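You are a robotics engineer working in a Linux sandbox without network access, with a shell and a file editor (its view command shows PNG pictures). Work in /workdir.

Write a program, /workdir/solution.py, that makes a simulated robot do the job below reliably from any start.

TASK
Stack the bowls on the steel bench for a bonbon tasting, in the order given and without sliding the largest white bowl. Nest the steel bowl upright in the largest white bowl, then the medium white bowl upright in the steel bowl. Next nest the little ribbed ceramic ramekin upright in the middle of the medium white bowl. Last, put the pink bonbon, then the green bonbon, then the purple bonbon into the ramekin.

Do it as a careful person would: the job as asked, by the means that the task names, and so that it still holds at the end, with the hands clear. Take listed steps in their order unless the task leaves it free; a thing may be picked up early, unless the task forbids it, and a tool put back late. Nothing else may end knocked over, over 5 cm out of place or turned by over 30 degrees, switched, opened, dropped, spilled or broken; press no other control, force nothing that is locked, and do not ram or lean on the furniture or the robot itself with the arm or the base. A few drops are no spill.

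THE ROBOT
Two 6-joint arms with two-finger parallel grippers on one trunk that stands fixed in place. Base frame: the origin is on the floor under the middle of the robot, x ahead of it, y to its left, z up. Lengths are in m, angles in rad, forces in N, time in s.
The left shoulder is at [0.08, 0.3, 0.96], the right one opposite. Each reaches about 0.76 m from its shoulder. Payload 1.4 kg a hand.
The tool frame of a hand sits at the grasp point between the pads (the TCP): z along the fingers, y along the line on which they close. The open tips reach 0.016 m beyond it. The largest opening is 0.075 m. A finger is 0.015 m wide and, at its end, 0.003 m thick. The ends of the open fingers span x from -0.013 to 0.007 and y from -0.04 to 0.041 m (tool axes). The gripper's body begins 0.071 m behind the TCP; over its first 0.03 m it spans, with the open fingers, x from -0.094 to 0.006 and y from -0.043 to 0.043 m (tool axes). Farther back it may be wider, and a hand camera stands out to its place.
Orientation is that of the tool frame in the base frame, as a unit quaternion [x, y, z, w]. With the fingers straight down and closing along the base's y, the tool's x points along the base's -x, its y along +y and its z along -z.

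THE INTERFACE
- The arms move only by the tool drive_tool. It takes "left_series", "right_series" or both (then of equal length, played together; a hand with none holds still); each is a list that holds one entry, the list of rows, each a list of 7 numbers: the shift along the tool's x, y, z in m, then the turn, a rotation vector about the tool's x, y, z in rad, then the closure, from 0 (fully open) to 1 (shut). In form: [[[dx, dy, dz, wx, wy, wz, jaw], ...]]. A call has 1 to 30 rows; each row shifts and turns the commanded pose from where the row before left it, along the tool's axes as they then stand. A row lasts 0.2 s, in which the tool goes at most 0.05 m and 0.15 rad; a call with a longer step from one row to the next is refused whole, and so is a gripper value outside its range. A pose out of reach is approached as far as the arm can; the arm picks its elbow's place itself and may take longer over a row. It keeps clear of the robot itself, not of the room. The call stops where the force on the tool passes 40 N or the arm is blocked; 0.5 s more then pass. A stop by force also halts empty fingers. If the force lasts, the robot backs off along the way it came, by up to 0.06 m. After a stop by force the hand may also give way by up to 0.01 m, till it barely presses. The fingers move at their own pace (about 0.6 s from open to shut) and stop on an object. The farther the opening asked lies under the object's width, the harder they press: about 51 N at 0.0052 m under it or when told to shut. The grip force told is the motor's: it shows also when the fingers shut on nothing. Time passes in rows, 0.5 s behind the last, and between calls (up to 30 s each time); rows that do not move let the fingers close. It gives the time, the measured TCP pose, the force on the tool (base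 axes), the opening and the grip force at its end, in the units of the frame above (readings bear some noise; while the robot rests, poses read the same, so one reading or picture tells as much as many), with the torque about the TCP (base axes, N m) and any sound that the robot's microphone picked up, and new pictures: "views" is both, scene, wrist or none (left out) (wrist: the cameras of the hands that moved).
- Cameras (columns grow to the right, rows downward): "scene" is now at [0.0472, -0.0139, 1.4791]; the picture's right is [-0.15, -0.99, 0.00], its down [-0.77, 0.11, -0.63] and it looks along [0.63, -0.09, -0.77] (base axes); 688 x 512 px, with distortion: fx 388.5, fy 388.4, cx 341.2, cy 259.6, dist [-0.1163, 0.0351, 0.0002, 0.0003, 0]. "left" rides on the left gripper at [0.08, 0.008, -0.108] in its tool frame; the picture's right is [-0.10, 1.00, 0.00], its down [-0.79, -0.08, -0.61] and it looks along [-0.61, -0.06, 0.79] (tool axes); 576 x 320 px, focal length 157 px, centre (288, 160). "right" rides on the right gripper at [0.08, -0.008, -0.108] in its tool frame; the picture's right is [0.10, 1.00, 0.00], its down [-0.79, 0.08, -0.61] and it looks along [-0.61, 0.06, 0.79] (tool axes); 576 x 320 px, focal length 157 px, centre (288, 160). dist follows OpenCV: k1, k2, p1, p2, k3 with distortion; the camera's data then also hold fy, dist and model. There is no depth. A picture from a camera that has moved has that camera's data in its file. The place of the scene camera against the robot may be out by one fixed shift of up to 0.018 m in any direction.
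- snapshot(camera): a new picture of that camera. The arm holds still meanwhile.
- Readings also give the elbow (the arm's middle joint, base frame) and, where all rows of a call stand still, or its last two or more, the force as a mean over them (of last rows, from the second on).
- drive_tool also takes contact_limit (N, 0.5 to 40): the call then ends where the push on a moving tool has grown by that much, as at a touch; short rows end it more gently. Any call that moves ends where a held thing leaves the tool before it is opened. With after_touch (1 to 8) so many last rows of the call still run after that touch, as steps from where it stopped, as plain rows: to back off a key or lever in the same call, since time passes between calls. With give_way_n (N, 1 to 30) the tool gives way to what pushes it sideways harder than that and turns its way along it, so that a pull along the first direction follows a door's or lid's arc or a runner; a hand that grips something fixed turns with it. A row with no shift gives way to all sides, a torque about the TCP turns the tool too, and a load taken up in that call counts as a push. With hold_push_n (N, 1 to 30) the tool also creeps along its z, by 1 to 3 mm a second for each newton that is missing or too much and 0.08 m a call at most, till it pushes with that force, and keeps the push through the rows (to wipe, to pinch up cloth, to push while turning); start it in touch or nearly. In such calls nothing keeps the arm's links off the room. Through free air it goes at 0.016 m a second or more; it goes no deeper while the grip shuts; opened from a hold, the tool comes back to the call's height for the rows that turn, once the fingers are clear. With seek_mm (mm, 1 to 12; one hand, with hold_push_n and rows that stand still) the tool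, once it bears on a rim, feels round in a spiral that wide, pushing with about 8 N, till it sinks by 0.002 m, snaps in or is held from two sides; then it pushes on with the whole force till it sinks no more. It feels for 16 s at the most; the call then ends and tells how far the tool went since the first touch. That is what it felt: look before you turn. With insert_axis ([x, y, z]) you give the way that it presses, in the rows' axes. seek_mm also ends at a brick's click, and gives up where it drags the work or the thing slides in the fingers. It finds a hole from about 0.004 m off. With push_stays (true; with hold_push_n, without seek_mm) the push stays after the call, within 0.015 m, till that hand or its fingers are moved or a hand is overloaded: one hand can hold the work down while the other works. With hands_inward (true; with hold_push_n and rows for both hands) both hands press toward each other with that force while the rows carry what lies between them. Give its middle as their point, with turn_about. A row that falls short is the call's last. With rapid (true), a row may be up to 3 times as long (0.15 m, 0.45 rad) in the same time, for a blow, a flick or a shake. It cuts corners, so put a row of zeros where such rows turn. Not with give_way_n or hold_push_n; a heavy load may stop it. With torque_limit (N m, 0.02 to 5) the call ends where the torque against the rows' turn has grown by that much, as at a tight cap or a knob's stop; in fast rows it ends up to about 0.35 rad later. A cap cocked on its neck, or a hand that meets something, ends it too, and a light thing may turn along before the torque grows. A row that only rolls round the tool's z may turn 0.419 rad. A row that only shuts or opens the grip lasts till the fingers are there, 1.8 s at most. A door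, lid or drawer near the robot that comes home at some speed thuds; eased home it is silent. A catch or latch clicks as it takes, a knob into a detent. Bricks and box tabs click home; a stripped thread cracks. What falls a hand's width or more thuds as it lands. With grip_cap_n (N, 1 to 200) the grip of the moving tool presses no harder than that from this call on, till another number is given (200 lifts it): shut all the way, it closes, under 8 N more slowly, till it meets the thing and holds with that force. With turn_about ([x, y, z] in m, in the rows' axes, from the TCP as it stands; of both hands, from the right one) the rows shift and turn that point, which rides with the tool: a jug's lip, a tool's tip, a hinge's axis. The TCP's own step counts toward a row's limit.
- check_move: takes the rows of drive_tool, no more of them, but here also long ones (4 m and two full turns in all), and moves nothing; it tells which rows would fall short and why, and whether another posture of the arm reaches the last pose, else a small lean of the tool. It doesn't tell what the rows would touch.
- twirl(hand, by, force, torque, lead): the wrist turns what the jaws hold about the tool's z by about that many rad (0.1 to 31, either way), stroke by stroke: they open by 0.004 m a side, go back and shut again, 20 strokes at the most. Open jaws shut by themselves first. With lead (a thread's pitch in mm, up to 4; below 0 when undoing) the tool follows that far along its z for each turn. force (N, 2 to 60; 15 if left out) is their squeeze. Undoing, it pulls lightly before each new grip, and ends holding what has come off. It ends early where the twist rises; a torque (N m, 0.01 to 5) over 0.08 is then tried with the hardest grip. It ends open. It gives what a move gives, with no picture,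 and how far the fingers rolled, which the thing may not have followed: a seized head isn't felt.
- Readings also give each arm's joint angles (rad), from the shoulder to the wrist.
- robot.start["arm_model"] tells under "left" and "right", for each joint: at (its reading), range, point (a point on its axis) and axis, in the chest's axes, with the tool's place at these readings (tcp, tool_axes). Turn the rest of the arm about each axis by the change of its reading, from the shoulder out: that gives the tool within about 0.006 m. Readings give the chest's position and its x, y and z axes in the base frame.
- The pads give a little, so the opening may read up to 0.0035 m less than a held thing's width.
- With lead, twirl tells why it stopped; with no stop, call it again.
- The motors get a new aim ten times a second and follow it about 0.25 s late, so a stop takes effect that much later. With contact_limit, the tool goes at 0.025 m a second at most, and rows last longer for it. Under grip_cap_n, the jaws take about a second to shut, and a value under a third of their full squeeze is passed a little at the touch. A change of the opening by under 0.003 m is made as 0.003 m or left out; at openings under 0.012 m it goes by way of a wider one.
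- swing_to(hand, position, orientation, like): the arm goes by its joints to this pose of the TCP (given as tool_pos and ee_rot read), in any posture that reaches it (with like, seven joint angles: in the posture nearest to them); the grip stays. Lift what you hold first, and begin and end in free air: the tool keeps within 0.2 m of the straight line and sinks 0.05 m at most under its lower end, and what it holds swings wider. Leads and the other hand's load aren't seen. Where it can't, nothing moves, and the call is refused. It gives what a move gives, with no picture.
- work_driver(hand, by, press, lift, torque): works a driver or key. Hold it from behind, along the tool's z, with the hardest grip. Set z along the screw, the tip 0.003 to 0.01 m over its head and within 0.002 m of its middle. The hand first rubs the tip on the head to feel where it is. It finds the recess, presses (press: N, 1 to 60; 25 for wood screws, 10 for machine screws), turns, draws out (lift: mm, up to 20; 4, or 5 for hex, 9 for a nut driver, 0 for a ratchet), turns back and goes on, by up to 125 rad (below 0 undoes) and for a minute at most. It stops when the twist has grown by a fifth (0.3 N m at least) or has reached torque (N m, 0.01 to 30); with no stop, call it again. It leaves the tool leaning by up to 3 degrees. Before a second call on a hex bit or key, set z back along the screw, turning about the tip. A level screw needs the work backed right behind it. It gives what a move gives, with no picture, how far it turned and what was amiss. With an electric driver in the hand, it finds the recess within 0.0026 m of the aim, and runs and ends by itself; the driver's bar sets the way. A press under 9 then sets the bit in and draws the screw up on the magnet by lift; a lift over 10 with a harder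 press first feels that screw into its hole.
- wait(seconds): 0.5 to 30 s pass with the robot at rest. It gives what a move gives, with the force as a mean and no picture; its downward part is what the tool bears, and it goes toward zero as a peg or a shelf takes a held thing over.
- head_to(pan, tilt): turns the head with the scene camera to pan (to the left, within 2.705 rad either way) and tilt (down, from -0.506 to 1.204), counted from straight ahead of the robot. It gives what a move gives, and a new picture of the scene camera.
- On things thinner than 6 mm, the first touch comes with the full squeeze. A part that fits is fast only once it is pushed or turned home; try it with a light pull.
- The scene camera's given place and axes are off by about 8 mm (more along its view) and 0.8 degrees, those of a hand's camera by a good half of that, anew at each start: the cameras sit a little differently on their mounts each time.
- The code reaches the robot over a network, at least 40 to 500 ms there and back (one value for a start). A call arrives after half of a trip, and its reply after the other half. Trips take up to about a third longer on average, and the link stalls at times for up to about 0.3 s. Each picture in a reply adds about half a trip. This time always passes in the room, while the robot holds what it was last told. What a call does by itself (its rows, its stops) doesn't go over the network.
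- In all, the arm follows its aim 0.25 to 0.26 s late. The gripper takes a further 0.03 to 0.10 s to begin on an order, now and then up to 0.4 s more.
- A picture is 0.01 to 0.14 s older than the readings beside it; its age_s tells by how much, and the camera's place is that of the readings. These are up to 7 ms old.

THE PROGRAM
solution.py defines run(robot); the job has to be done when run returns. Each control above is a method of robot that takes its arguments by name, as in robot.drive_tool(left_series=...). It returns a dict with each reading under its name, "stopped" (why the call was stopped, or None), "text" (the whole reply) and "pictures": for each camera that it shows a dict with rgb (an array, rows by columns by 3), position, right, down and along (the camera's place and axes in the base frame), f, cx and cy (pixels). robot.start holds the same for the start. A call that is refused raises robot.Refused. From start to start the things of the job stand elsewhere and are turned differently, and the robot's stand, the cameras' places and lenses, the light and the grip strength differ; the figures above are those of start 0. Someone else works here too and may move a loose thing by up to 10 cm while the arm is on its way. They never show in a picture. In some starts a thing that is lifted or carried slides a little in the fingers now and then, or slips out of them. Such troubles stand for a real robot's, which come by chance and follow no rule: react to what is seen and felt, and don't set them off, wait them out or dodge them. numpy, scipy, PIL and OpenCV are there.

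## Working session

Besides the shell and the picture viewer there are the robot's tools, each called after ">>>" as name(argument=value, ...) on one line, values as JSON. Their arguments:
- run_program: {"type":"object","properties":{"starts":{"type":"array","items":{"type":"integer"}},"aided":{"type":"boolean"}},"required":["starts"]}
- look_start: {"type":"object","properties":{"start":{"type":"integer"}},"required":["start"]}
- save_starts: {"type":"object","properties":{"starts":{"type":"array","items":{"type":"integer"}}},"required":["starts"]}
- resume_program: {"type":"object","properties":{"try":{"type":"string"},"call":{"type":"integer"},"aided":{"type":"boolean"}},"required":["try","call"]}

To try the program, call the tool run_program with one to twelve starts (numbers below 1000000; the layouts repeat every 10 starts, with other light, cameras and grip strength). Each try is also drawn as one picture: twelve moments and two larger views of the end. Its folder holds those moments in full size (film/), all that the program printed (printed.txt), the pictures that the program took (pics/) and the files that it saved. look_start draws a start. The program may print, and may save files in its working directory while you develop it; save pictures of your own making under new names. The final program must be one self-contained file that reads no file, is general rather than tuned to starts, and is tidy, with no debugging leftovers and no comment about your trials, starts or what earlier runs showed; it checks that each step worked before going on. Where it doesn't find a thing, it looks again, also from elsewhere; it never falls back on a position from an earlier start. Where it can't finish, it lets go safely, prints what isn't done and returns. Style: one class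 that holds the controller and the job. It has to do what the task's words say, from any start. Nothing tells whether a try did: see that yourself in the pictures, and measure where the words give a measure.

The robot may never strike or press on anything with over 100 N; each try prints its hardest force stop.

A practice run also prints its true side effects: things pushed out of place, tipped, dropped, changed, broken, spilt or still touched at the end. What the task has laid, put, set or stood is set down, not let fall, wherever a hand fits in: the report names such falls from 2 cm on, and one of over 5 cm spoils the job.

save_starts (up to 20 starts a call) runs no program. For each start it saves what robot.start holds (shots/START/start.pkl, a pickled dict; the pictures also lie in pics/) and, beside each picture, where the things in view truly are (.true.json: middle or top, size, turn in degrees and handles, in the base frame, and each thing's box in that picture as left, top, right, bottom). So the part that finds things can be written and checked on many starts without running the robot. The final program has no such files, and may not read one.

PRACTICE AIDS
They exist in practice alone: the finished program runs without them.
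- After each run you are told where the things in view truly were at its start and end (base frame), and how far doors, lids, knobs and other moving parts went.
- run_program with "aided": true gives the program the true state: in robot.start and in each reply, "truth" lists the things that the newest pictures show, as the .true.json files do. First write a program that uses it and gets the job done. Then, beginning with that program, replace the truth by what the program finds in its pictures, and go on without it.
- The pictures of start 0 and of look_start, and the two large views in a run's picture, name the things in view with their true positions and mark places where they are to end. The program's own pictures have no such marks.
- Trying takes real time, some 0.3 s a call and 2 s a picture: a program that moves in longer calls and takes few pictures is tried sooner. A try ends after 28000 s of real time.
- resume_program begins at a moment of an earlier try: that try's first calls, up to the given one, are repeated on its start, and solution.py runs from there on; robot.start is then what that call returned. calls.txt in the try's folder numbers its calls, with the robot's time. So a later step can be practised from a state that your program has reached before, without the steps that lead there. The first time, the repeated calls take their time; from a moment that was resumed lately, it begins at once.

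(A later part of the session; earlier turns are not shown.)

View /tmp/a.png

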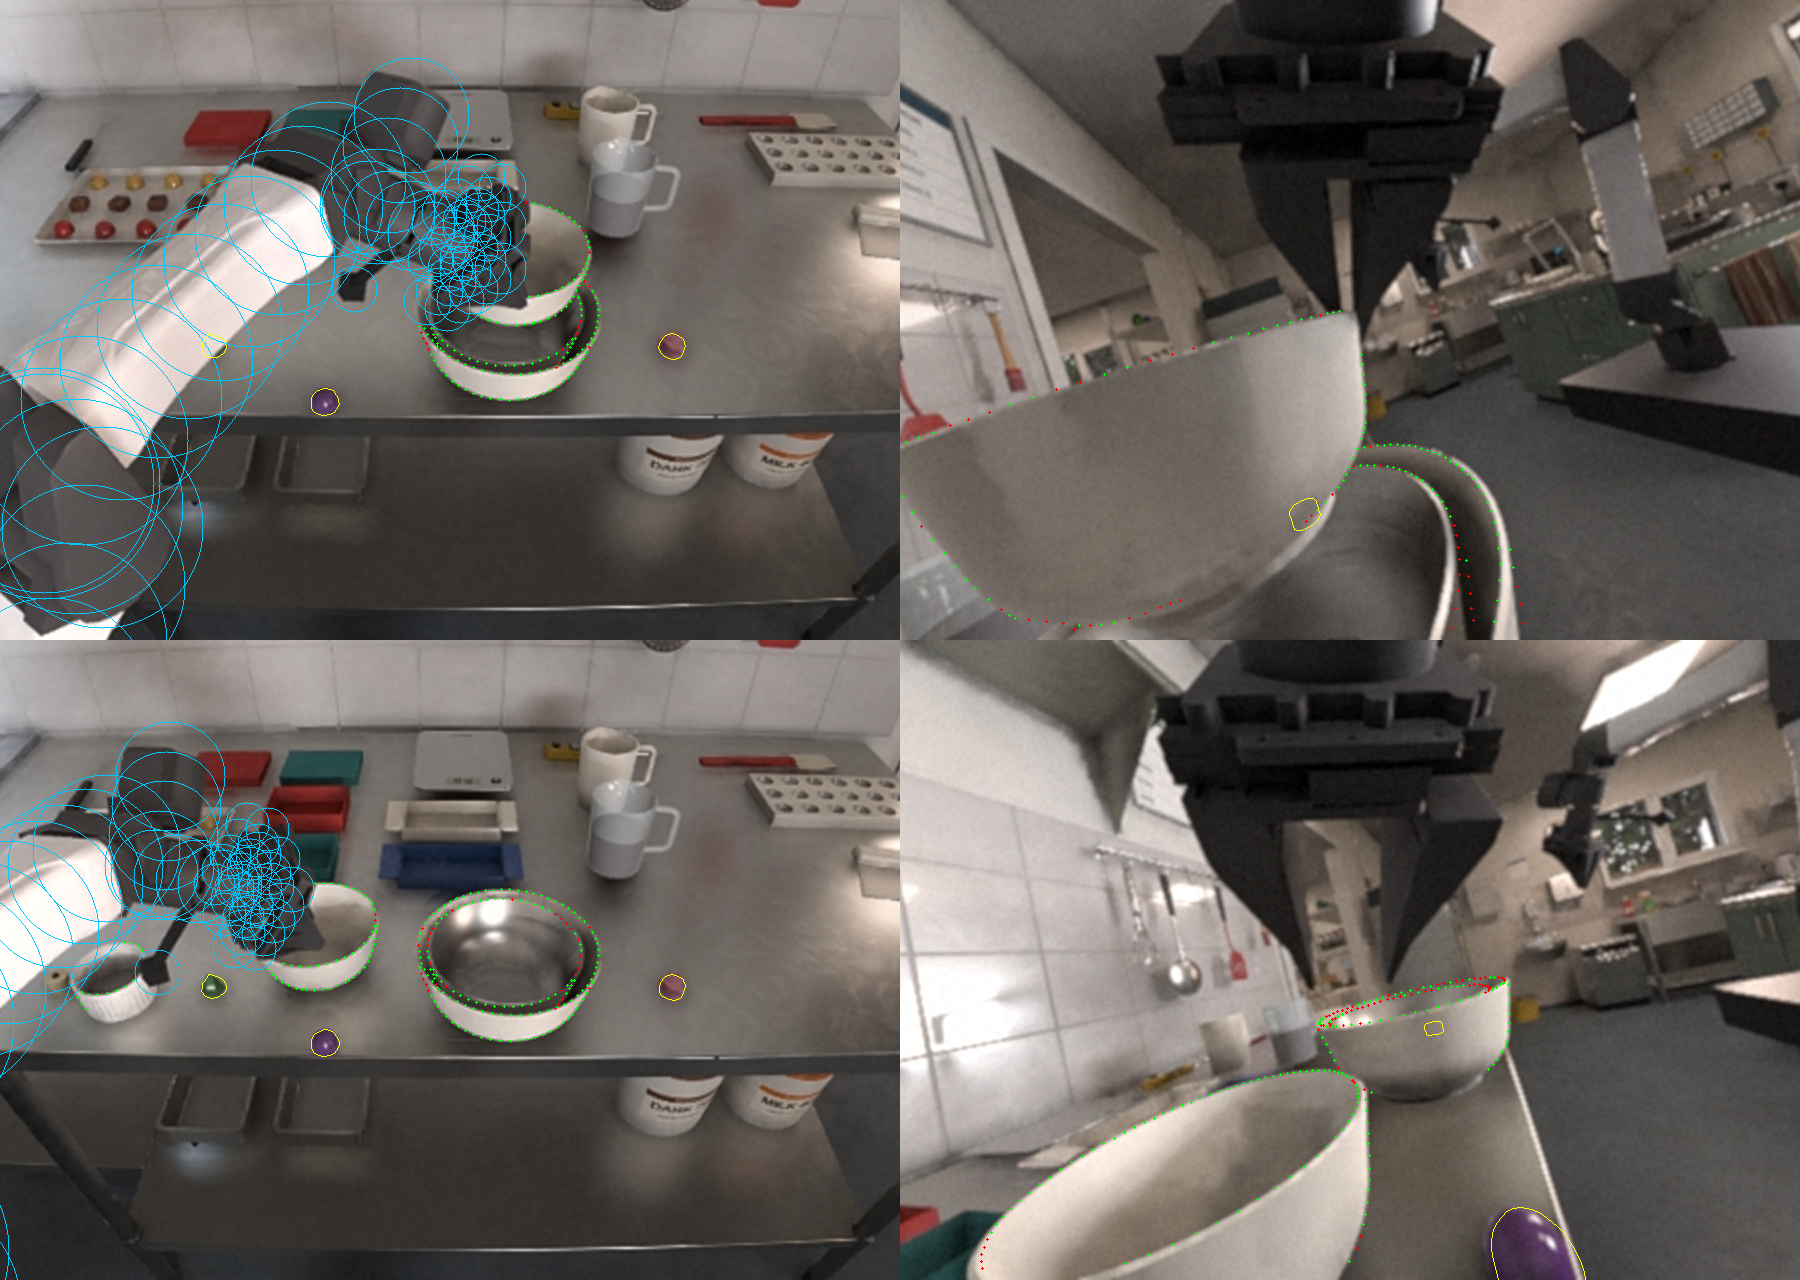

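>>> run_program(starts=[3,0], aided=true)

```text
start 3: the program ran to its end; ended at 564 s after 477 calls; force stops 0; side effects: none; picture: runs/007_start3/film.png
truly, at the start (base frame, m): mixing bowl middle [0.675, -0.392, 0.938], turned 83.0 degrees; mixing bowl middle [0.584, -0.062, 0.943], turned 102.0 degrees; weighing bowl middle [0.64, 0.16, 0.935], turned 0.0 degrees; ramekin middle [0.587, 0.397, 0.923], turned -20.0 degrees; heart bonbon middle [0.601, -0.262, 0.907], turned 163.0 degrees; pointed bonbon middle [0.599, 0.286, 0.912], turned 10.0 degrees; domed bonbon middle [0.518, 0.139, 0.909], turned 81.0 degrees; round bonbon middle [0.6, 0.48, 0.91], turned 0.0 degrees; domed bonbon middle [0.829, 0.385, 0.913], turned -100.0 degrees
truly, at the end (base frame, m): mixing bowl middle [0.578, -0.063, 0.945], turned 121.0 degrees; mixing bowl middle [0.58, -0.062, 0.943], turned 102.0 degrees; weighing bowl middle [0.58, -0.061, 0.949], turned -27.0 degrees; ramekin middle [0.58, -0.061, 0.944], turned -58.0 degrees; heart bonbon middle [0.589, -0.039, 0.936], turned 178.0 degrees; pointed bonbon middle [0.588, -0.075, 0.941], turned -15.0 degrees; domed bonbon middle [0.518, 0.139, 0.909], turned 81.0 degrees; round bonbon middle [0.6, 0.48, 0.91], turned 0.0 degrees
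 rel [  8.0 -13.0  -2.0] lar [580.0 -62.0]
[463   548s]   fit216 lar 95 ste 73 med 85 ram 76 pin 100 pur 100
[463   548s]   fit217 lar 95 ste 75 med 85 ram 76 pin 100 gre 0x GONE pur 100 | gre err [-4.4  1.5 -1.1] tilt 4/0 rel [  8.0 -13.0  -2.0] lar [580.0 -62.0]
[463   548s]   fit218 lar 95 ste 75 med 85 ram 76 pin 100 gre 0x GONE pur 100 | gre err [-4.4  1.5 -1.1] tilt 4/0 rel [  8.0 -13.0  -2.0] lar [580.0 -62.0]
[466   551s]   fit219 lar 91 ste 74 med 86 ram 92 pin 100 pur 100
[466   551s]   fit220 lar 91 ste 74 med 86 ram 92 pin 100 gre 0x GONE pur 100 | gre err [ 4.2  0.0 -0.5] tilt 4/0 rel [  8.0 -13.0  -2.0] lar [580.0 -62.0]
[466   551s]   fit221 lar 91 ste 74 med 86 ram 92 pin 100 gre 0x GONE pur 100 | gre err [ 4.1  0.0 -0.5] tilt 4/0 rel [  8.0 -13.0  -2.0] lar [580.0 -62.0]
Not found: green bonbon.
[466   551s] RECOVER
[468   553s]   fit222 lar 92 ste 74 med 84 ram 89 pin 100 pur 100
[468   553s]   fit223 lar 92 ste 74 med 84 ram 92 pin 100 gre 0x GONE pur 100 | gre err [ 2.8 -0.7 -0.6] tilt 4/0 rel [  8.0 -13.0  -2.0] lar [580.0 -62.0]
[468   553s]   fit224 lar 92 ste 74 med 84 ram 89 pin 100 gre 0x GONE pur 100 | gre err [ 2.8 -0.6 -0.6] tilt 4/0 rel [  8.0 -13.0  -2.0] lar [580.0 -62.0]
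[471   556s]   fit225 lar 92 ste 75 med 82 ram 84 pin 100 pur 100
[471   556s]   fit226 lar 92 ste 77 med 81 ram 84 pin 100 gre 0x GONE pur 100 | gre err [-4.0 -1.6 -1.1] tilt 4/0 rel [  8.0 -13.0  -2.0] lar [580.0 -62.0]
[471   556s]   fit227 lar 92 ste 77 med 81 ram 84 pin 100 gre 0x GONE pur 100 | gre err [-4.0 -1.6 -1.1] tilt 4/0 rel [  8.0 -13.0  -2.0] lar [580.0 -62.0]
[474   560s]   fit228 lar 95 ste 80 med 84 ram 81 pin 100 pur 100
[474   560s]   fit229 lar 95 ste 80 med 84 ram 81 pin 100 gre 0x GONE pur 100 | gre err [-5.3 -2.4 -1.2] tilt 4/0 rel [  8.0 -13.0  -2.0] lar [580.0 -62.0]
[474   560s]   fit230 lar 95 ste 80 med 84 ram 81 pin 100 gre 0x GONE pur 100 | gre err [-5.3 -2.4 -1.2] tilt 4/0 rel [  8.0 -13.0  -2.0] lar [580.0 -62.0]
[477   563s]   fit231 lar 95 ste 88 med 83 ram 86 pin 100 pur 100
[477   563s]   fit232 lar 95 ste 88 med 83 ram 86 pin 100 gre 0x GONE pur 100 | gre err [ 2.9  1.1 -0.6] tilt 4/0 rel [  8.0 -13.0  -2.0] lar [580.0 -62.0]
[477   563s]   fit233 lar 95 ste 88 med 83 ram 86 pin 100 gre 0x GONE pur 100 | gre err [ 2.9  1.1 -0.6] tilt 4/0 rel [  8.0 -13.0  -2.0] lar [580.0 -62.0]
Not found: green bonbon.
Not done: the green bonbon is not in the ramekin.
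Not done: the purple bonbon is not in the ramekin.
real 1742 cpu 80

start 0: the program ran to its end; ended at 906 s after 490 calls; force stops 0; side effects: none; picture: runs/007_start0/film.png
truly, at the start (base frame, m): mixing bowl middle [0.594, -0.348, 0.938], turned 139.0 degrees; mixing bowl middle [0.581, -0.038, 0.943], turned -171.0 degrees; weighing bowl middle [0.64, 0.16, 0.935], turned 0.0 degrees; ramekin middle [0.61, 0.351, 0.923], turned 132.0 degrees; heart bonbon middle [0.544, -0.197, 0.907], turned -180.0 degrees; pointed bonbon middle [0.531, 0.236, 0.912], turned -146.0 degrees; domed bonbon middle [0.517, 0.135, 0.909], turned -129.0 degrees; round bonbon middle [0.6, 0.48, 0.91], turned 0.0 degrees; domed bonbon middle [0.829, 0.385, 0.913], turned -100.0 degrees; open gift box middle [0.84, 0.23, 0.916], turned -90.0 degrees
truly, at the end (base frame, m): mixing bowl middle [0.578, -0.037, 0.945], turned 174.0 degrees; mixing bowl middle [0.581, -0.038, 0.943], turned -171.0 degrees; weighing bowl middle [0.581, -0.039, 0.949], turned -28.0 degrees; ramekin middle [0.582, -0.039, 0.944], turned 88.0 degrees; heart bonbon middle [0.591, -0.016, 0.936], turned -172.0 degrees; pointed bonbon middle [0.587, -0.046, 0.941], turned -146.0 degrees; domed bonbon middle [0.585, -0.066, 0.946], turned -136.0 degrees; round bonbon middle [0.6, 0.48, 0.91], turned 0.0 degrees
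7   883s]   fit153 lar 97 ste 89 med 86 ram 89 pin 100 gre 100 pur 0x GONE | pur err [ 8.8  4.0 -9.0] tilt 1/71 rel [  4.0 -28.0   3.0] lar [581.0 -38.0]
[477   883s]   fit154 lar 97 ste 89 med 88 ram 89 pin 100 gre 100 pur 0x GONE | pur err [ 8.8  4.0 -9.0] tilt 1/71 rel [  4.0 -28.0   3.0] lar [581.0 -38.0]
[477   883s]   fit155 lar 97 ste 89 med 88 ram 89 pin 100 gre 100 pur 0x GONE | pur err [ 8.5  3.8 -9.0] tilt 1/71 rel [  4.0 -28.0   3.0] lar [581.0 -38.0]
[477   883s]   fit156 lar 97 ste 89 med 88 ram 89 pin 100 gre 100 pur 0x GONE | pur err [ 8.5  3.8 -9.0] tilt 1/71 rel [  4.0 -28.0   3.0] lar [581.0 -38.0]
Not found: purple bonbon.
[477   883s] RECOVER
[479   887s]   fit157 lar 98 ste 86 med 88 ram 89 pin 100 gre 0x GONE
[479   887s]   fit158 lar 98 ste 86 med 88 ram 89 pin 100 gre 0x GONE
[479   887s]   fit159 lar 98 ste 86 med 88 ram 89 pin 100 gre 0x GONE pur 0x GONE | pur err [ 9.3  4.2 -9.1] tilt 1/71 rel [  4.0 -28.0   3.0] lar [581.0 -38.0]
[479   887s]   fit160 lar 98 ste 86 med 88 ram 89 pin 100 gre 0x GONE pur 0x GONE | pur err [ 9.3  4.2 -9.1] tilt 1/71 rel [  4.0 -28.0   3.0] lar [581.0 -38.0]
[482   892s]   fit161 lar 97 ste 86 med 89 ram 86 pin 100
[482   892s]   fit162 lar 97 ste 85 med 89 ram 86 pin 100 gre 0x GONE pur 0x GONE | pur err [ 7.7  3.6 -9.0] tilt 1/71 rel [  4.0 -28.0   3.0] lar [581.0 -38.0]
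[482   892s]   fit163 lar 97 ste 85 med 89 ram 86 pin 100 gre 0x GONE pur 0x GONE | pur err [ 7.7  3.6 -9.0] tilt 1/71 rel [  4.0 -28.0   3.0] lar [581.0 -38.0]
[485   897s]   fit164 lar 96 ste 87 med 84 ram 91 pin 100
[485   897s]   fit165 lar 96 ste 87 med 84 ram 91 pin 100 gre 0x pur 0x GONE | pur err [ 9.7  4.4 -9.1] tilt 1/71 rel [  4.0 -28.0   3.0] lar [581.0 -38.0]
[485   897s]   fit166 lar 96 ste 87 med 84 ram 91 pin 100 gre 0x pur 0x GONE | pur err [ 9.7  4.4 -9.1] tilt 1/71 rel [  4.0 -28.0   3.0] lar [581.0 -38.0]
[488   902s]   fit167 lar 100 ste 88 med 85 ram 89 pin 100 gre 0x GONE
[488   902s]   fit168 lar 100 ste 88 med 82 ram 89 pin 100 gre 0x GONE
[488   902s]   fit169 lar 100 ste 88 med 82 ram 89 pin 100 gre 0x pur 100 | pur err [ 8.0  3.6 -9.0] tilt 1/71 rel [  4.0 -28.0   3.0] lar [581.0 -38.0]
[490   905s]   fit170 lar 97 ste 86 med 82 ram 93 pin 100 gre 0x pur 100 | pur err [ 8.0  3.6 -9.0] tilt 1/71 rel [  4.0 -28.0   3.0] lar [581.0 -38.0]
[490   905s]   fit171 lar 97 ste 88 med 82 ram 93 pin 100 gre 0x pur 100 | pur err [ 8.0  3.6 -9.0] tilt 1/71 rel [  4.0 -28.0   3.0] lar [581.0 -38.0]
real 2455 cpu 96
```

```bash
cd /workdir; ls; ls runs; wc -l dev/src/*; cat dev/src/a_head.py
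```

```text
dev
pics
runs
shots
solution.py
start0
002_start0
003_start3
004_start3
006_start3
007_start0
007_start3
  370 dev/src/a_head.py
  328 dev/src/b_see.py
  457 dev/src/c_act.py
   67 dev/src/d_dev.py
 1222 total
"""Nests a steel bowl, a white bowl and a ramekin in a large bowl, then lays three bonbons in the ramekin.

One Kalman filter holds the places of the things together with the errors of the arms and cameras; each look fits the
things' outlines to the pictures. Grips are planned on a height map of the bench, and the soft joints are servoed to
their aims with their friction and load allowed for.
"""
from functools import partial
from types import SimpleNamespace

import cv2
import numpy as np
from scipy.ndimage import maximum_filter, maximum_filter1d
from scipy.spatial.transform import Rotation

X, Y, Z = np.eye(3)
ZERO = np.zeros(3)
MM = 0.001
BENCH = 0.9
SIDE = {'left': 1, 'right': -1}

# The arm: link lengths, the TCP in the last joint's axes, the joint ranges used and each joint's dead band.
UPPER_ARM, FOREARM, WRIST, ELBOW_OFFSET = 0.264, 0.2523, 0.074, 0.24
TCP = np.array([0.044, 0, 0.1663])
LIMITS = np.array([[-2.4, 2.4], [-1.45, 1.98], [ELBOW_OFFSET + 0.3, 2.95], [-1.46, 1.46], [0.12, 3.02], [-1.98, 1.98]])
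DEAD_BAND = np.array([4, 12, 8, 7, 5, 3]) * 0.001
SOFTNESS = np.array([0.0125, 0.0125, 0.0125, 0.067, 0.067, 0.067])

# The hand, in tool axes: the lowest corner of a slanted finger and the edges that the hand's camera sees of one finger.
WIDEST = 0.075
CORNER = np.array([0.007, 0, 0.016])
FINGER_EDGES = (
    np.array([(6, 1.4, 10.3), (6.3, 6.1, -15.2), (5.8, 15.5, -36.1), (6.6, 21.2, -52.2)]) * MM,
    np.array([(-10.6, 0, 12.3), (-27.8, 0, -12.3), (-46.7, 0, -41.5)]) * MM,
)
RELEASE = 0.005


def shape(profile, wall=0, floor=0, seat=0, bite=0, hue=None):
    """A round thing: its outer (radius, height) from the top down, and for a bowl the thickness of wall and floor,
    its height over the foot of the bowl it nests in and how deep the fingers take its rim, all given in mm."""
    profile = np.array(profile) * MM
    return SimpleNamespace(profile=profile, radius=profile[:, 0].max(), height=profile[0, 1], foot=profile[-1, 0],
                           wall=wall * MM, floor=floor * MM, seat=seat * MM, bite=bite * MM, hue=hue,
                           gape=0.055 if hue else 0.032, pinch=0.03 if hue else (wall + 1) * MM)


LARGE, STEEL, MEDIUM, RAMEKIN = BOWLS = 'large white bowl', 'steel bowl', 'medium white bowl', 'ramekin'
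PINK, GREEN, PURPLE = BONBONS = 'pink bonbon', 'green bonbon', 'purple bonbon'
SHAPES = {
    LARGE: shape([(99.6, 86), (95.3, 64.5), (89.5, 43), (84.6, 30.1), (73.5, 17.2), (60.7, 6.9), (52, 0)], 3, 6),
    STEEL: shape([(85, 75), (80.4, 57), (75.8, 38), (71.6, 26.6), (62.2, 15.2), (46.2, 6.1), (42, 0)], 2, 4, 7, 17),
    MEDIUM: shape([(74.8, 71.5), (71.9, 53.2), (67.5, 35.5), (63.6, 24.8), (54.6, 14.2), (40, 5.7), (37, 0)],
                  3, 5, 5, 16),
    RAMEKIN: shape([(45, 46), (44, 20), (43, 0)], 4, 6, 11, 15),
    PINK: shape([(13.5, 15), (14.5, 12), (14.5, 0)], seat=6, hue=349),
    GREEN: shape([(2, 24), (14.5, 6), (14.5, 0)], seat=6, hue=110),
    PURPLE: shape([(4, 19), (10, 15.5), (14, 10), (15.5, 4), (15.5, 0)], seat=6, hue=281),
}
STEPS = (STEEL, LARGE), (MEDIUM, STEEL), (RAMEKIN, MEDIUM), (PINK, RAMEKIN), (GREEN, RAMEKIN), (PURPLE, RAMEKIN)


# Geometry. Poses are 4 x 4 matrices; these functions also take stacks of them.

def unit(v):
    return v / np.maximum(np.linalg.norm(v, axis=-1, keepdims=True), 1e-12)


def rigid(turn=ZERO, shift=ZERO):
    """The pose with this rotation vector and this origin."""
    turn, shift = np.broadcast_arrays(np.asarray(turn, float), np.asarray(shift, float))
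    pose = np.zeros(turn.shape[:-1] + (4, 4))
    pose[..., :3, :3] = Rotation.from_rotvec(turn.reshape(-1, 3).copy()).as_matrix().reshape(turn.shape + (3,))
    pose[..., :3, 3] = shift
    pose[..., 3, 3] = 1
    return pose


def along(axis, amount):
    return np.multiply.outer(amount, axis)


def from_axes(x, y, z, origin):
    pose = np.eye(4)
    pose[:3] = np.array([x, y, z, origin], float).T
    pose[:3, :3] = Rotation.from_matrix(pose[:3, :3]).as_matrix()
    return pose


def inverse(pose):
    result = np.swapaxes(pose, -1, -2).copy()
    result[..., :3, 3] = -(result[..., :3, :3] @ pose[..., :3, 3:])[..., 0]
    result[..., 3, :3] = 0
    return result


def apply(pose, points):
    return points @ np.swapaxes(pose[..., :3, :3], -1, -2) + pose[..., None, :3, 3]


def turned(pose, turn, pivot):
    """The pose after a turn about a point, both in base axes."""
    return rigid(turn, pivot) @ rigid(shift=-pivot) @ pose


def raised(pose, height):
    return rigid(shift=along(Z, height)) @ pose


def backed_off(pose, distance):
    """A hand's pose after drawing up and back within the plane between its fingers."""
    return pose @ rigid(shift=distance * unit(unit(pose[2, :3] * [1, 0, 1]) - 0.4 * Z))


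def difference(a, b):
    """The turn and the shift that lead from pose a to pose b, in a's axes."""
    step = inverse(a) @ b
    return Rotation.from_matrix(step[:3, :3]).as_rotvec(), step[:3, 3]


def between(a, b, step=0.025):
    """Poses along the straight way from a to b, without a."""
    turn, shift = difference(a, b)
    count = int(max(np.linalg.norm(shift) / step, np.linalg.norm(turn) / 0.14)) + 1
    part = np.arange(1, count + 1) / count
    return a @ rigid(along(turn, part), along(shift, part))


def ring(radius, height, angles):
    radius, height, angles = np.broadcast_arrays(radius, height, angles)
    return np.stack([radius * np.cos(angles), radius * np.sin(angles), height], -1)


def circle(count):
    return np.arange(count) * 2 * np.pi / count


# The arm and the hand.

def arm_base(hand):
    return np.array([0.06, 0.3 * SIDE[hand], 0.96])


def arm_frames(hand, q):
    """The frames of shoulder, elbow, wrist, last joint and TCP at these joint angles."""
    side = SIDE[hand]
    yaw, lift, bend, pitch, swivel, roll = np.moveaxis(q, -1, 0)
    shoulder = rigid(along(Z, -side * yaw), arm_base(hand)) @ rigid(along(Y, lift), 0.02 * X)
    elbow = shoulder @ rigid(along(Y, bend - ELBOW_OFFSET), UPPER_ARM * Z)
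    wrist = elbow @ rigid(along(Y, pitch + ELBOW_OFFSET), FOREARM * Z)
    last = wrist @ rigid(along(X, side * (np.pi / 2 - swivel)), WRIST * Z) @ rigid(along(Z, -side * roll))
    return shoulder, elbow, wrist, last, last @ rigid(shift=TCP)


def arm_joints(hand, pose):
    """The joint angles for a TCP pose; out of reach, the elbow's angle comes out below its range."""
    side, axes = SIDE[hand], pose[..., :3, :3]
    last = pose[..., :3, 3] - axes @ TCP - arm_base(hand)
    yaw = np.arctan2(last[..., 1], last[..., 0])
    cos, sin = np.cos(yaw)[..., None], np.sin(yaw)[..., None]
    ahead = cos * axes[..., 0, :] + sin * axes[..., 1, :]
    across = cos * axes[..., 1, :] - sin * axes[..., 0, :]
    lean = (np.arctan2(ahead[..., 2], axes[..., 2, 2]) + 1) % (2 * np.pi) - 1
    out = np.hypot(last[..., 0], last[..., 1]) - WRIST * np.sin(lean) - 0.02
    up = last[..., 2] - WRIST * np.cos(lean)
    stretch = (out ** 2 + up ** 2 - UPPER_ARM ** 2 - FOREARM ** 2) / (2 * UPPER_ARM * FOREARM)
    bend = np.where(stretch > 1, 1 - stretch, np.arccos(np.clip(stretch, -1, 1)))
    lift = np.arctan2(out, up) - np.arctan2(FOREARM * np.sin(bend), UPPER_ARM + FOREARM * np.cos(bend))
    swivel = np.pi / 2 + side * np.arcsin(np.clip(across[..., 2], -1, 1))
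    roll = -side * np.arctan2(across[..., 0], across[..., 1])
    return np.stack([-side * yaw, lift, bend + ELBOW_OFFSET, lean - lift - bend - ELBOW_OFFSET, swivel, roll], -1)


def pointing(position, heading, pitch):
    """A TCP pose whose fingers lean out from straight down by pitch, toward this heading, and close level."""
    return rigid(heading * Z, position) @ rigid((np.pi - pitch) * Y)


def finger_points(opening):
    """Points on the faces of both fingers, closest together near the tips."""
    z = np.array([16, 12, 8, 4, 0, -4, -8, -12, -16, -21, -26, -31, -36, -42, -48, -55, -62, -71]) * MM
    thickness = np.interp(-z, np.array([-16, 15, 36, 52]) * MM, np.array([2.5, 6, 15.5, 21]) * MM)
    width = 0.015 + 0.68 * (CORNER[2] - z)
    faces = (0, 0), (0, 0.5), (0, 1), (0.2, 1), (0.5, 0), (0.5, 1), (1, 0), (1, 0.5)
    one = np.vstack([np.c_[CORNER[0] - a * width, opening / 2 + b * thickness, z] for a, b in faces])
    return np.vstack([one, one * [1, -1, 1]])


def camera_body(hand):
    return np.array([0.087, 0.009 * SIDE[hand], -0.117])


def housing_points(hand):
    """Points around the underside of the gripper's body and around its camera, with some room to spare."""
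    body = [(x, y, z) for x in (0.01, -0.04) for y in np.linspace(-0.05, 0.05, 7) for z in (-0.07, -0.087, -0.104)]
    stalk = np.linspace([-0.015, 0, -0.125], camera_body(hand), 12)[:, None] + ring(0.01, [0.008, -0.008] * 2, circle(4))
    ball = np.vstack([ring(np.cos(a), np.sin(a), circle(8)) for a in np.linspace(-1.2, 1.2, 5)])
    return np.vstack([body, camera_body(hand) + 0.023 * ball, stalk.reshape(-1, 3)])


# The things.

def skin(thing):
    """Points on a thing's outside."""
    radii, heights = thing.profile[::-1].T
    return np.vstack([ring(np.interp(height, heights, radii), height, circle(16 if thing.hue else 36))
                      for height in np.linspace(0, thing.height, 7)])


def grips_on(thing):
    """The hand's poses, in the thing's axes, for taking a bowl by the side of its rim or a bonbon by its flanks."""
    if thing.hue:
        down, corner, bite, senses = -Z, 0.002 * Z, 0.008, (1,)
    else:
        (radius, height), (lower_radius, lower_height) = thing.profile[:2]
        down, bite, senses = unit(np.array([lower_radius - radius, 0, lower_height - height])), thing.bite, (1, -1)
        corner = np.array([radius - thing.wall / 2, 0, height]) + bite * down
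    poses = []
    for pitch in np.radians(np.arange(28, 65, 4)):
        cos, sin = np.cos(pitch), np.sin(pitch)
        overhang = bite * sin / cos - min(bite * cos / sin, 0.015 * cos)
        for sense in senses:
            x, z = sin * down - cos * sense * Y, cos * down + sin * sense * Y
            poses.append(from_axes(x, np.cross(z, x), z, corner + 0.4 * overhang * sense * Y) @ rigid(shift=-CORNER))
    return np.array(poses)


def outline(thing, eye, step):
    """Points and tangents of a bowl's rim and silhouette as seen from the eye, all in the bowl's axes."""
    profile, facing = thing.profile, np.arctan2(eye[1], eye[0])
    slope = np.diff(profile[:, 0]) / np.diff(profile[:, 1])
    grazing = np.arccos(np.clip((profile[:-1, 0] + slope * (eye[2] - profile[:-1, 1])) / np.hypot(*eye[:2]), -1, 1))
    from_above = eye[2] > thing.height + 0.004
    angles = np.linspace(-1, 1, 61) * (np.pi if from_above else grazing[0])
    inner_edge = np.clip(2 * np.cos(angles) + 0.5, 0, 1) * from_above
    curves = [ring(thing.radius - thing.wall * inner_edge, thing.height, facing + angles)]
    corners = np.array([(angle, *profile[i + end]) for i, angle in enumerate(grazing) for end in (0, 1)])
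    corners = corners[:np.argmax(np.r_[corners[:, 0], 0] == 0) + 1]
    if len(corners) > 1:
        place = np.linspace(0, len(corners) - 1, 8 * len(corners))
        angle, radius, height = (np.interp(place, np.arange(len(corners)), column) for column in corners.T)
        curves += [ring(radius, height, facing + sense * angle) for sense in (1, -1)]
    points, tangents = sample(curves, step)
    clear_of_shadow = points[:, 2] > 0.009
    return points[clear_of_shadow], tangents[clear_of_shadow]


def sample(curves, step):
    """Evenly spaced points on some polylines, and the tangents there."""
    points, tangents = [], []
    for curve in curves:
        length = np.r_[0, np.cumsum(np.linalg.norm(np.diff(curve, axis=0), axis=1))]
        place = np.arange(step / 2, length[-1], step)
        behind, here, ahead = (np.stack([np.interp(place + shift, length, column) for column in curve.T], -1)
                               for shift in (-MM, 0, MM))
        points.append(here)
        tangents.append(unit(ahead - behind))
    return np.vstack(points), np.vstack(tangents)


def behind_wall(thing, points, eye):
    """Which points a bowl hides from the eye, all in the bowl's axes."""
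    sight = unit(eye - points)
    nearest = -((points - Z * thing.height / 2) * sight).sum(1)
    reach = np.maximum(nearest[:, None] + np.linspace(-1.15, 1.15, 40) * thing.radius, 0)
    ray = points[:, None] + np.minimum(reach, np.linalg.norm(eye - points, axis=1)[:, None])[..., None] * sight[:, None]
    wall = np.interp(ray[..., 2], thing.profile[::-1, 1], thing.profile[::-1, 0], left=0)
    inside = np.hypot(ray[..., 0], ray[..., 1]) < wall
    below_rim = ray[:, 1:, 2] + ray[:, :-1, 2] < 2 * thing.height + 0.002
    return ((inside[:, 1:] != inside[:, :-1]) & below_rim).any(1)


def top_heights(thing, margin):
    """The height of a thing's upper surface at each mm from its axis, widened by the margin."""
    radius, (outer, height) = np.arange(0, thing.radius + margin + 2 * MM, MM), thing.profile.T
    if thing.hue:
        top = np.interp(radius, outer[:-1], height[:-1])
    else:
        top = np.maximum(np.interp(radius, outer[::-1] - thing.wall, height[::-1]), thing.floor)
    top[radius > thing.radius] = -1
    return maximum_filter1d(top, 2 * round(margin / MM) + 1)


# The pictures.

def make_view(camera, picture):
    """A picture with its lens, its gradients, its hues and the distance to the nearest edge of each direction."""
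    rgb = picture['rgb'].astype(np.float32)
    soft = cv2.GaussianBlur(16 * np.sqrt(rgb + 8), (0, 0), 0.8)
    dx, dy = cv2.Sobel(soft, -1, 1, 0) / 8, cv2.Sobel(soft, -1, 0, 1) / 8
    xx, yy, xy = (dx * dx).mean(-1), (dy * dy).mean(-1), (dx * dy).mean(-1)
    strength, normal = np.sqrt(xx + yy), np.arctan2(2 * xy, xx - yy) / 2
    grain = max(np.percentile(strength, 30), 0.25)
    edges = cv2.Canny(*((40 * strength * part(normal)).astype(np.int16) for part in (np.cos, np.sin)),
                      80 * grain, 160 * grain, L2gradient=True) > 0
    distance = [cv2.distanceTransform((~edges | (np.abs(np.sin(normal - angle)) > 0.34)).astype(np.uint8),
                                      cv2.DIST_L2, 3) for angle in circle(12) / 2]
    grey = rgb.mean(-1)
    light = (grey >= np.percentile(grey, 50)) & (rgb.max(-1) < 250)
    white = np.median(rgb[light] / grey[light][:, None], axis=0) if light.any() else np.ones(3, np.float32)
    hsv = cv2.cvtColor(cv2.GaussianBlur(rgb, (0, 0), 0.7) / white / 255, cv2.COLOR_RGB2HSV)
    patches = {name: blobs(hsv, SHAPES[name].hue, 22) for name in BONBONS}
    patches[PINK] = [blob for blob in patches[PINK] if blob.saturation < 0.5]
    return SimpleNamespace(
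        camera=camera, size=np.array(rgb.shape[1::-1]), dx=dx, dy=dy, grain=grain, distance=np.array(distance),
        hsv=hsv, blobs=patches,
        focal=np.array([picture['f'], picture.get('fy', picture['f'])]),
        centre=np.array([picture['cx'], picture['cy']]), dist=np.array(picture.get('dist', np.zeros(5)), float))


def camera_pose(picture):
    return from_axes(picture['right'], picture['down'], picture['along'], picture['position'])


def to_pixels(view, points):
    flat = points[..., :2] / np.maximum(points[..., 2:], MM)
    square = np.minimum(flat[..., :1] ** 2 + flat[..., 1:] ** 2, 3)
    return flat * (1 + view.dist[0] * square + view.dist[1] * square ** 2) * view.focal + view.centre


def to_ray(view, pixel):
    flat = cv2.undistortPoints(((pixel - view.centre) / view.focal).reshape(1, 1, 2), np.eye(3), view.dist)
    return np.r_[flat.ravel(), 1]


def edge_distance(view, pixels, normals):
    """How far each pixel lies from an edge with about this normal."""
    direction = np.rint(np.arctan2(normals[..., 1], normals[..., 0]) * 12 / np.pi).astype(int) % 12
    index = np.clip(np.rint(pixels).astype(int), 0, view.size - 1)
    return view.distance[direction, index[..., 1], index[..., 0]]


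def nearest_edges(view, pixels, normals, reach):
    """For each pixel the offset along its normal to the best edge within reach, and that edge's clarity (0 to 1)."""
    offsets = np.arange(-reach, reach + 0.1, 0.5)
    line = (pixels[:, None] + offsets[:, None] * normals[:, None]).astype(np.float32)
    dx, dy = (cv2.remap(image, line[..., 0], line[..., 1], cv2.INTER_CUBIC) for image in (view.dx, view.dy))
    nx, ny = normals.T[:, :, None, None]
    across, lengthwise = (np.sqrt((part ** 2).mean(-1)) for part in (dx * nx + dy * ny, dx * ny - dy * nx))
    before, here, after = across[:, :-2], across[:, 1:-1], across[:, 2:]
    clarity = np.maximum(across - 1.5 * lengthwise - view.grain, 0)[:, 1:-1] * (here >= np.maximum(before, after))
    best = np.arange(len(pixels)), np.argmax(np.sqrt(clarity) * np.exp(-(offsets[1:-1] / reach) ** 2 * 2), axis=1)
    fine = 0.25 * (before - after)[best] / np.minimum((before + after - 2 * here)[best], -1e-6)
    return offsets[1:-1][best[1]] + np.clip(fine, -0.5, 0.5), clarity[best] / (clarity[best] + 3 * view.grain)


def patch(pixels):
    """The middle and the area of the hull of some pixels."""
    moments = cv2.moments(cv2.convexHull(pixels.astype(np.float32)))
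    if moments['m00'] < 1:
        return pixels.mean(0), 1.0
    return np.array([moments['m10'], moments['m01']]) / moments['m00'], moments['m00']


def blobs(hsv, hue, spread):
    """The patches of about this hue, each with its middle, area and saturation."""
    hues, saturation, value = np.moveaxis(hsv, -1, 0)
    mask = (np.abs((hues - hue + 180) % 360 - 180) < spread) & (saturation > 0.19) & (saturation * value > 0.025)
    mask = cv2.morphologyEx(mask.astype(np.uint8), cv2.MORPH_OPEN, np.ones((3, 3), np.uint8))
    count, labels, boxes, _ = cv2.connectedComponentsWithStats(mask)
    found = []
    for label in range(1, count):
        left, top, width, height, size = boxes[label]
        if size >= 12:
            box = np.s_[top:top + height, left:left + width]
            own = labels[box] == label
            middle, area = patch(np.argwhere(own)[:, ::-1] + [left, top])
            found.append(SimpleNamespace(middle=middle, area=area + 1.7 * area ** 0.5,
                                         saturation=np.median(saturation[box][own])))
    return found
```

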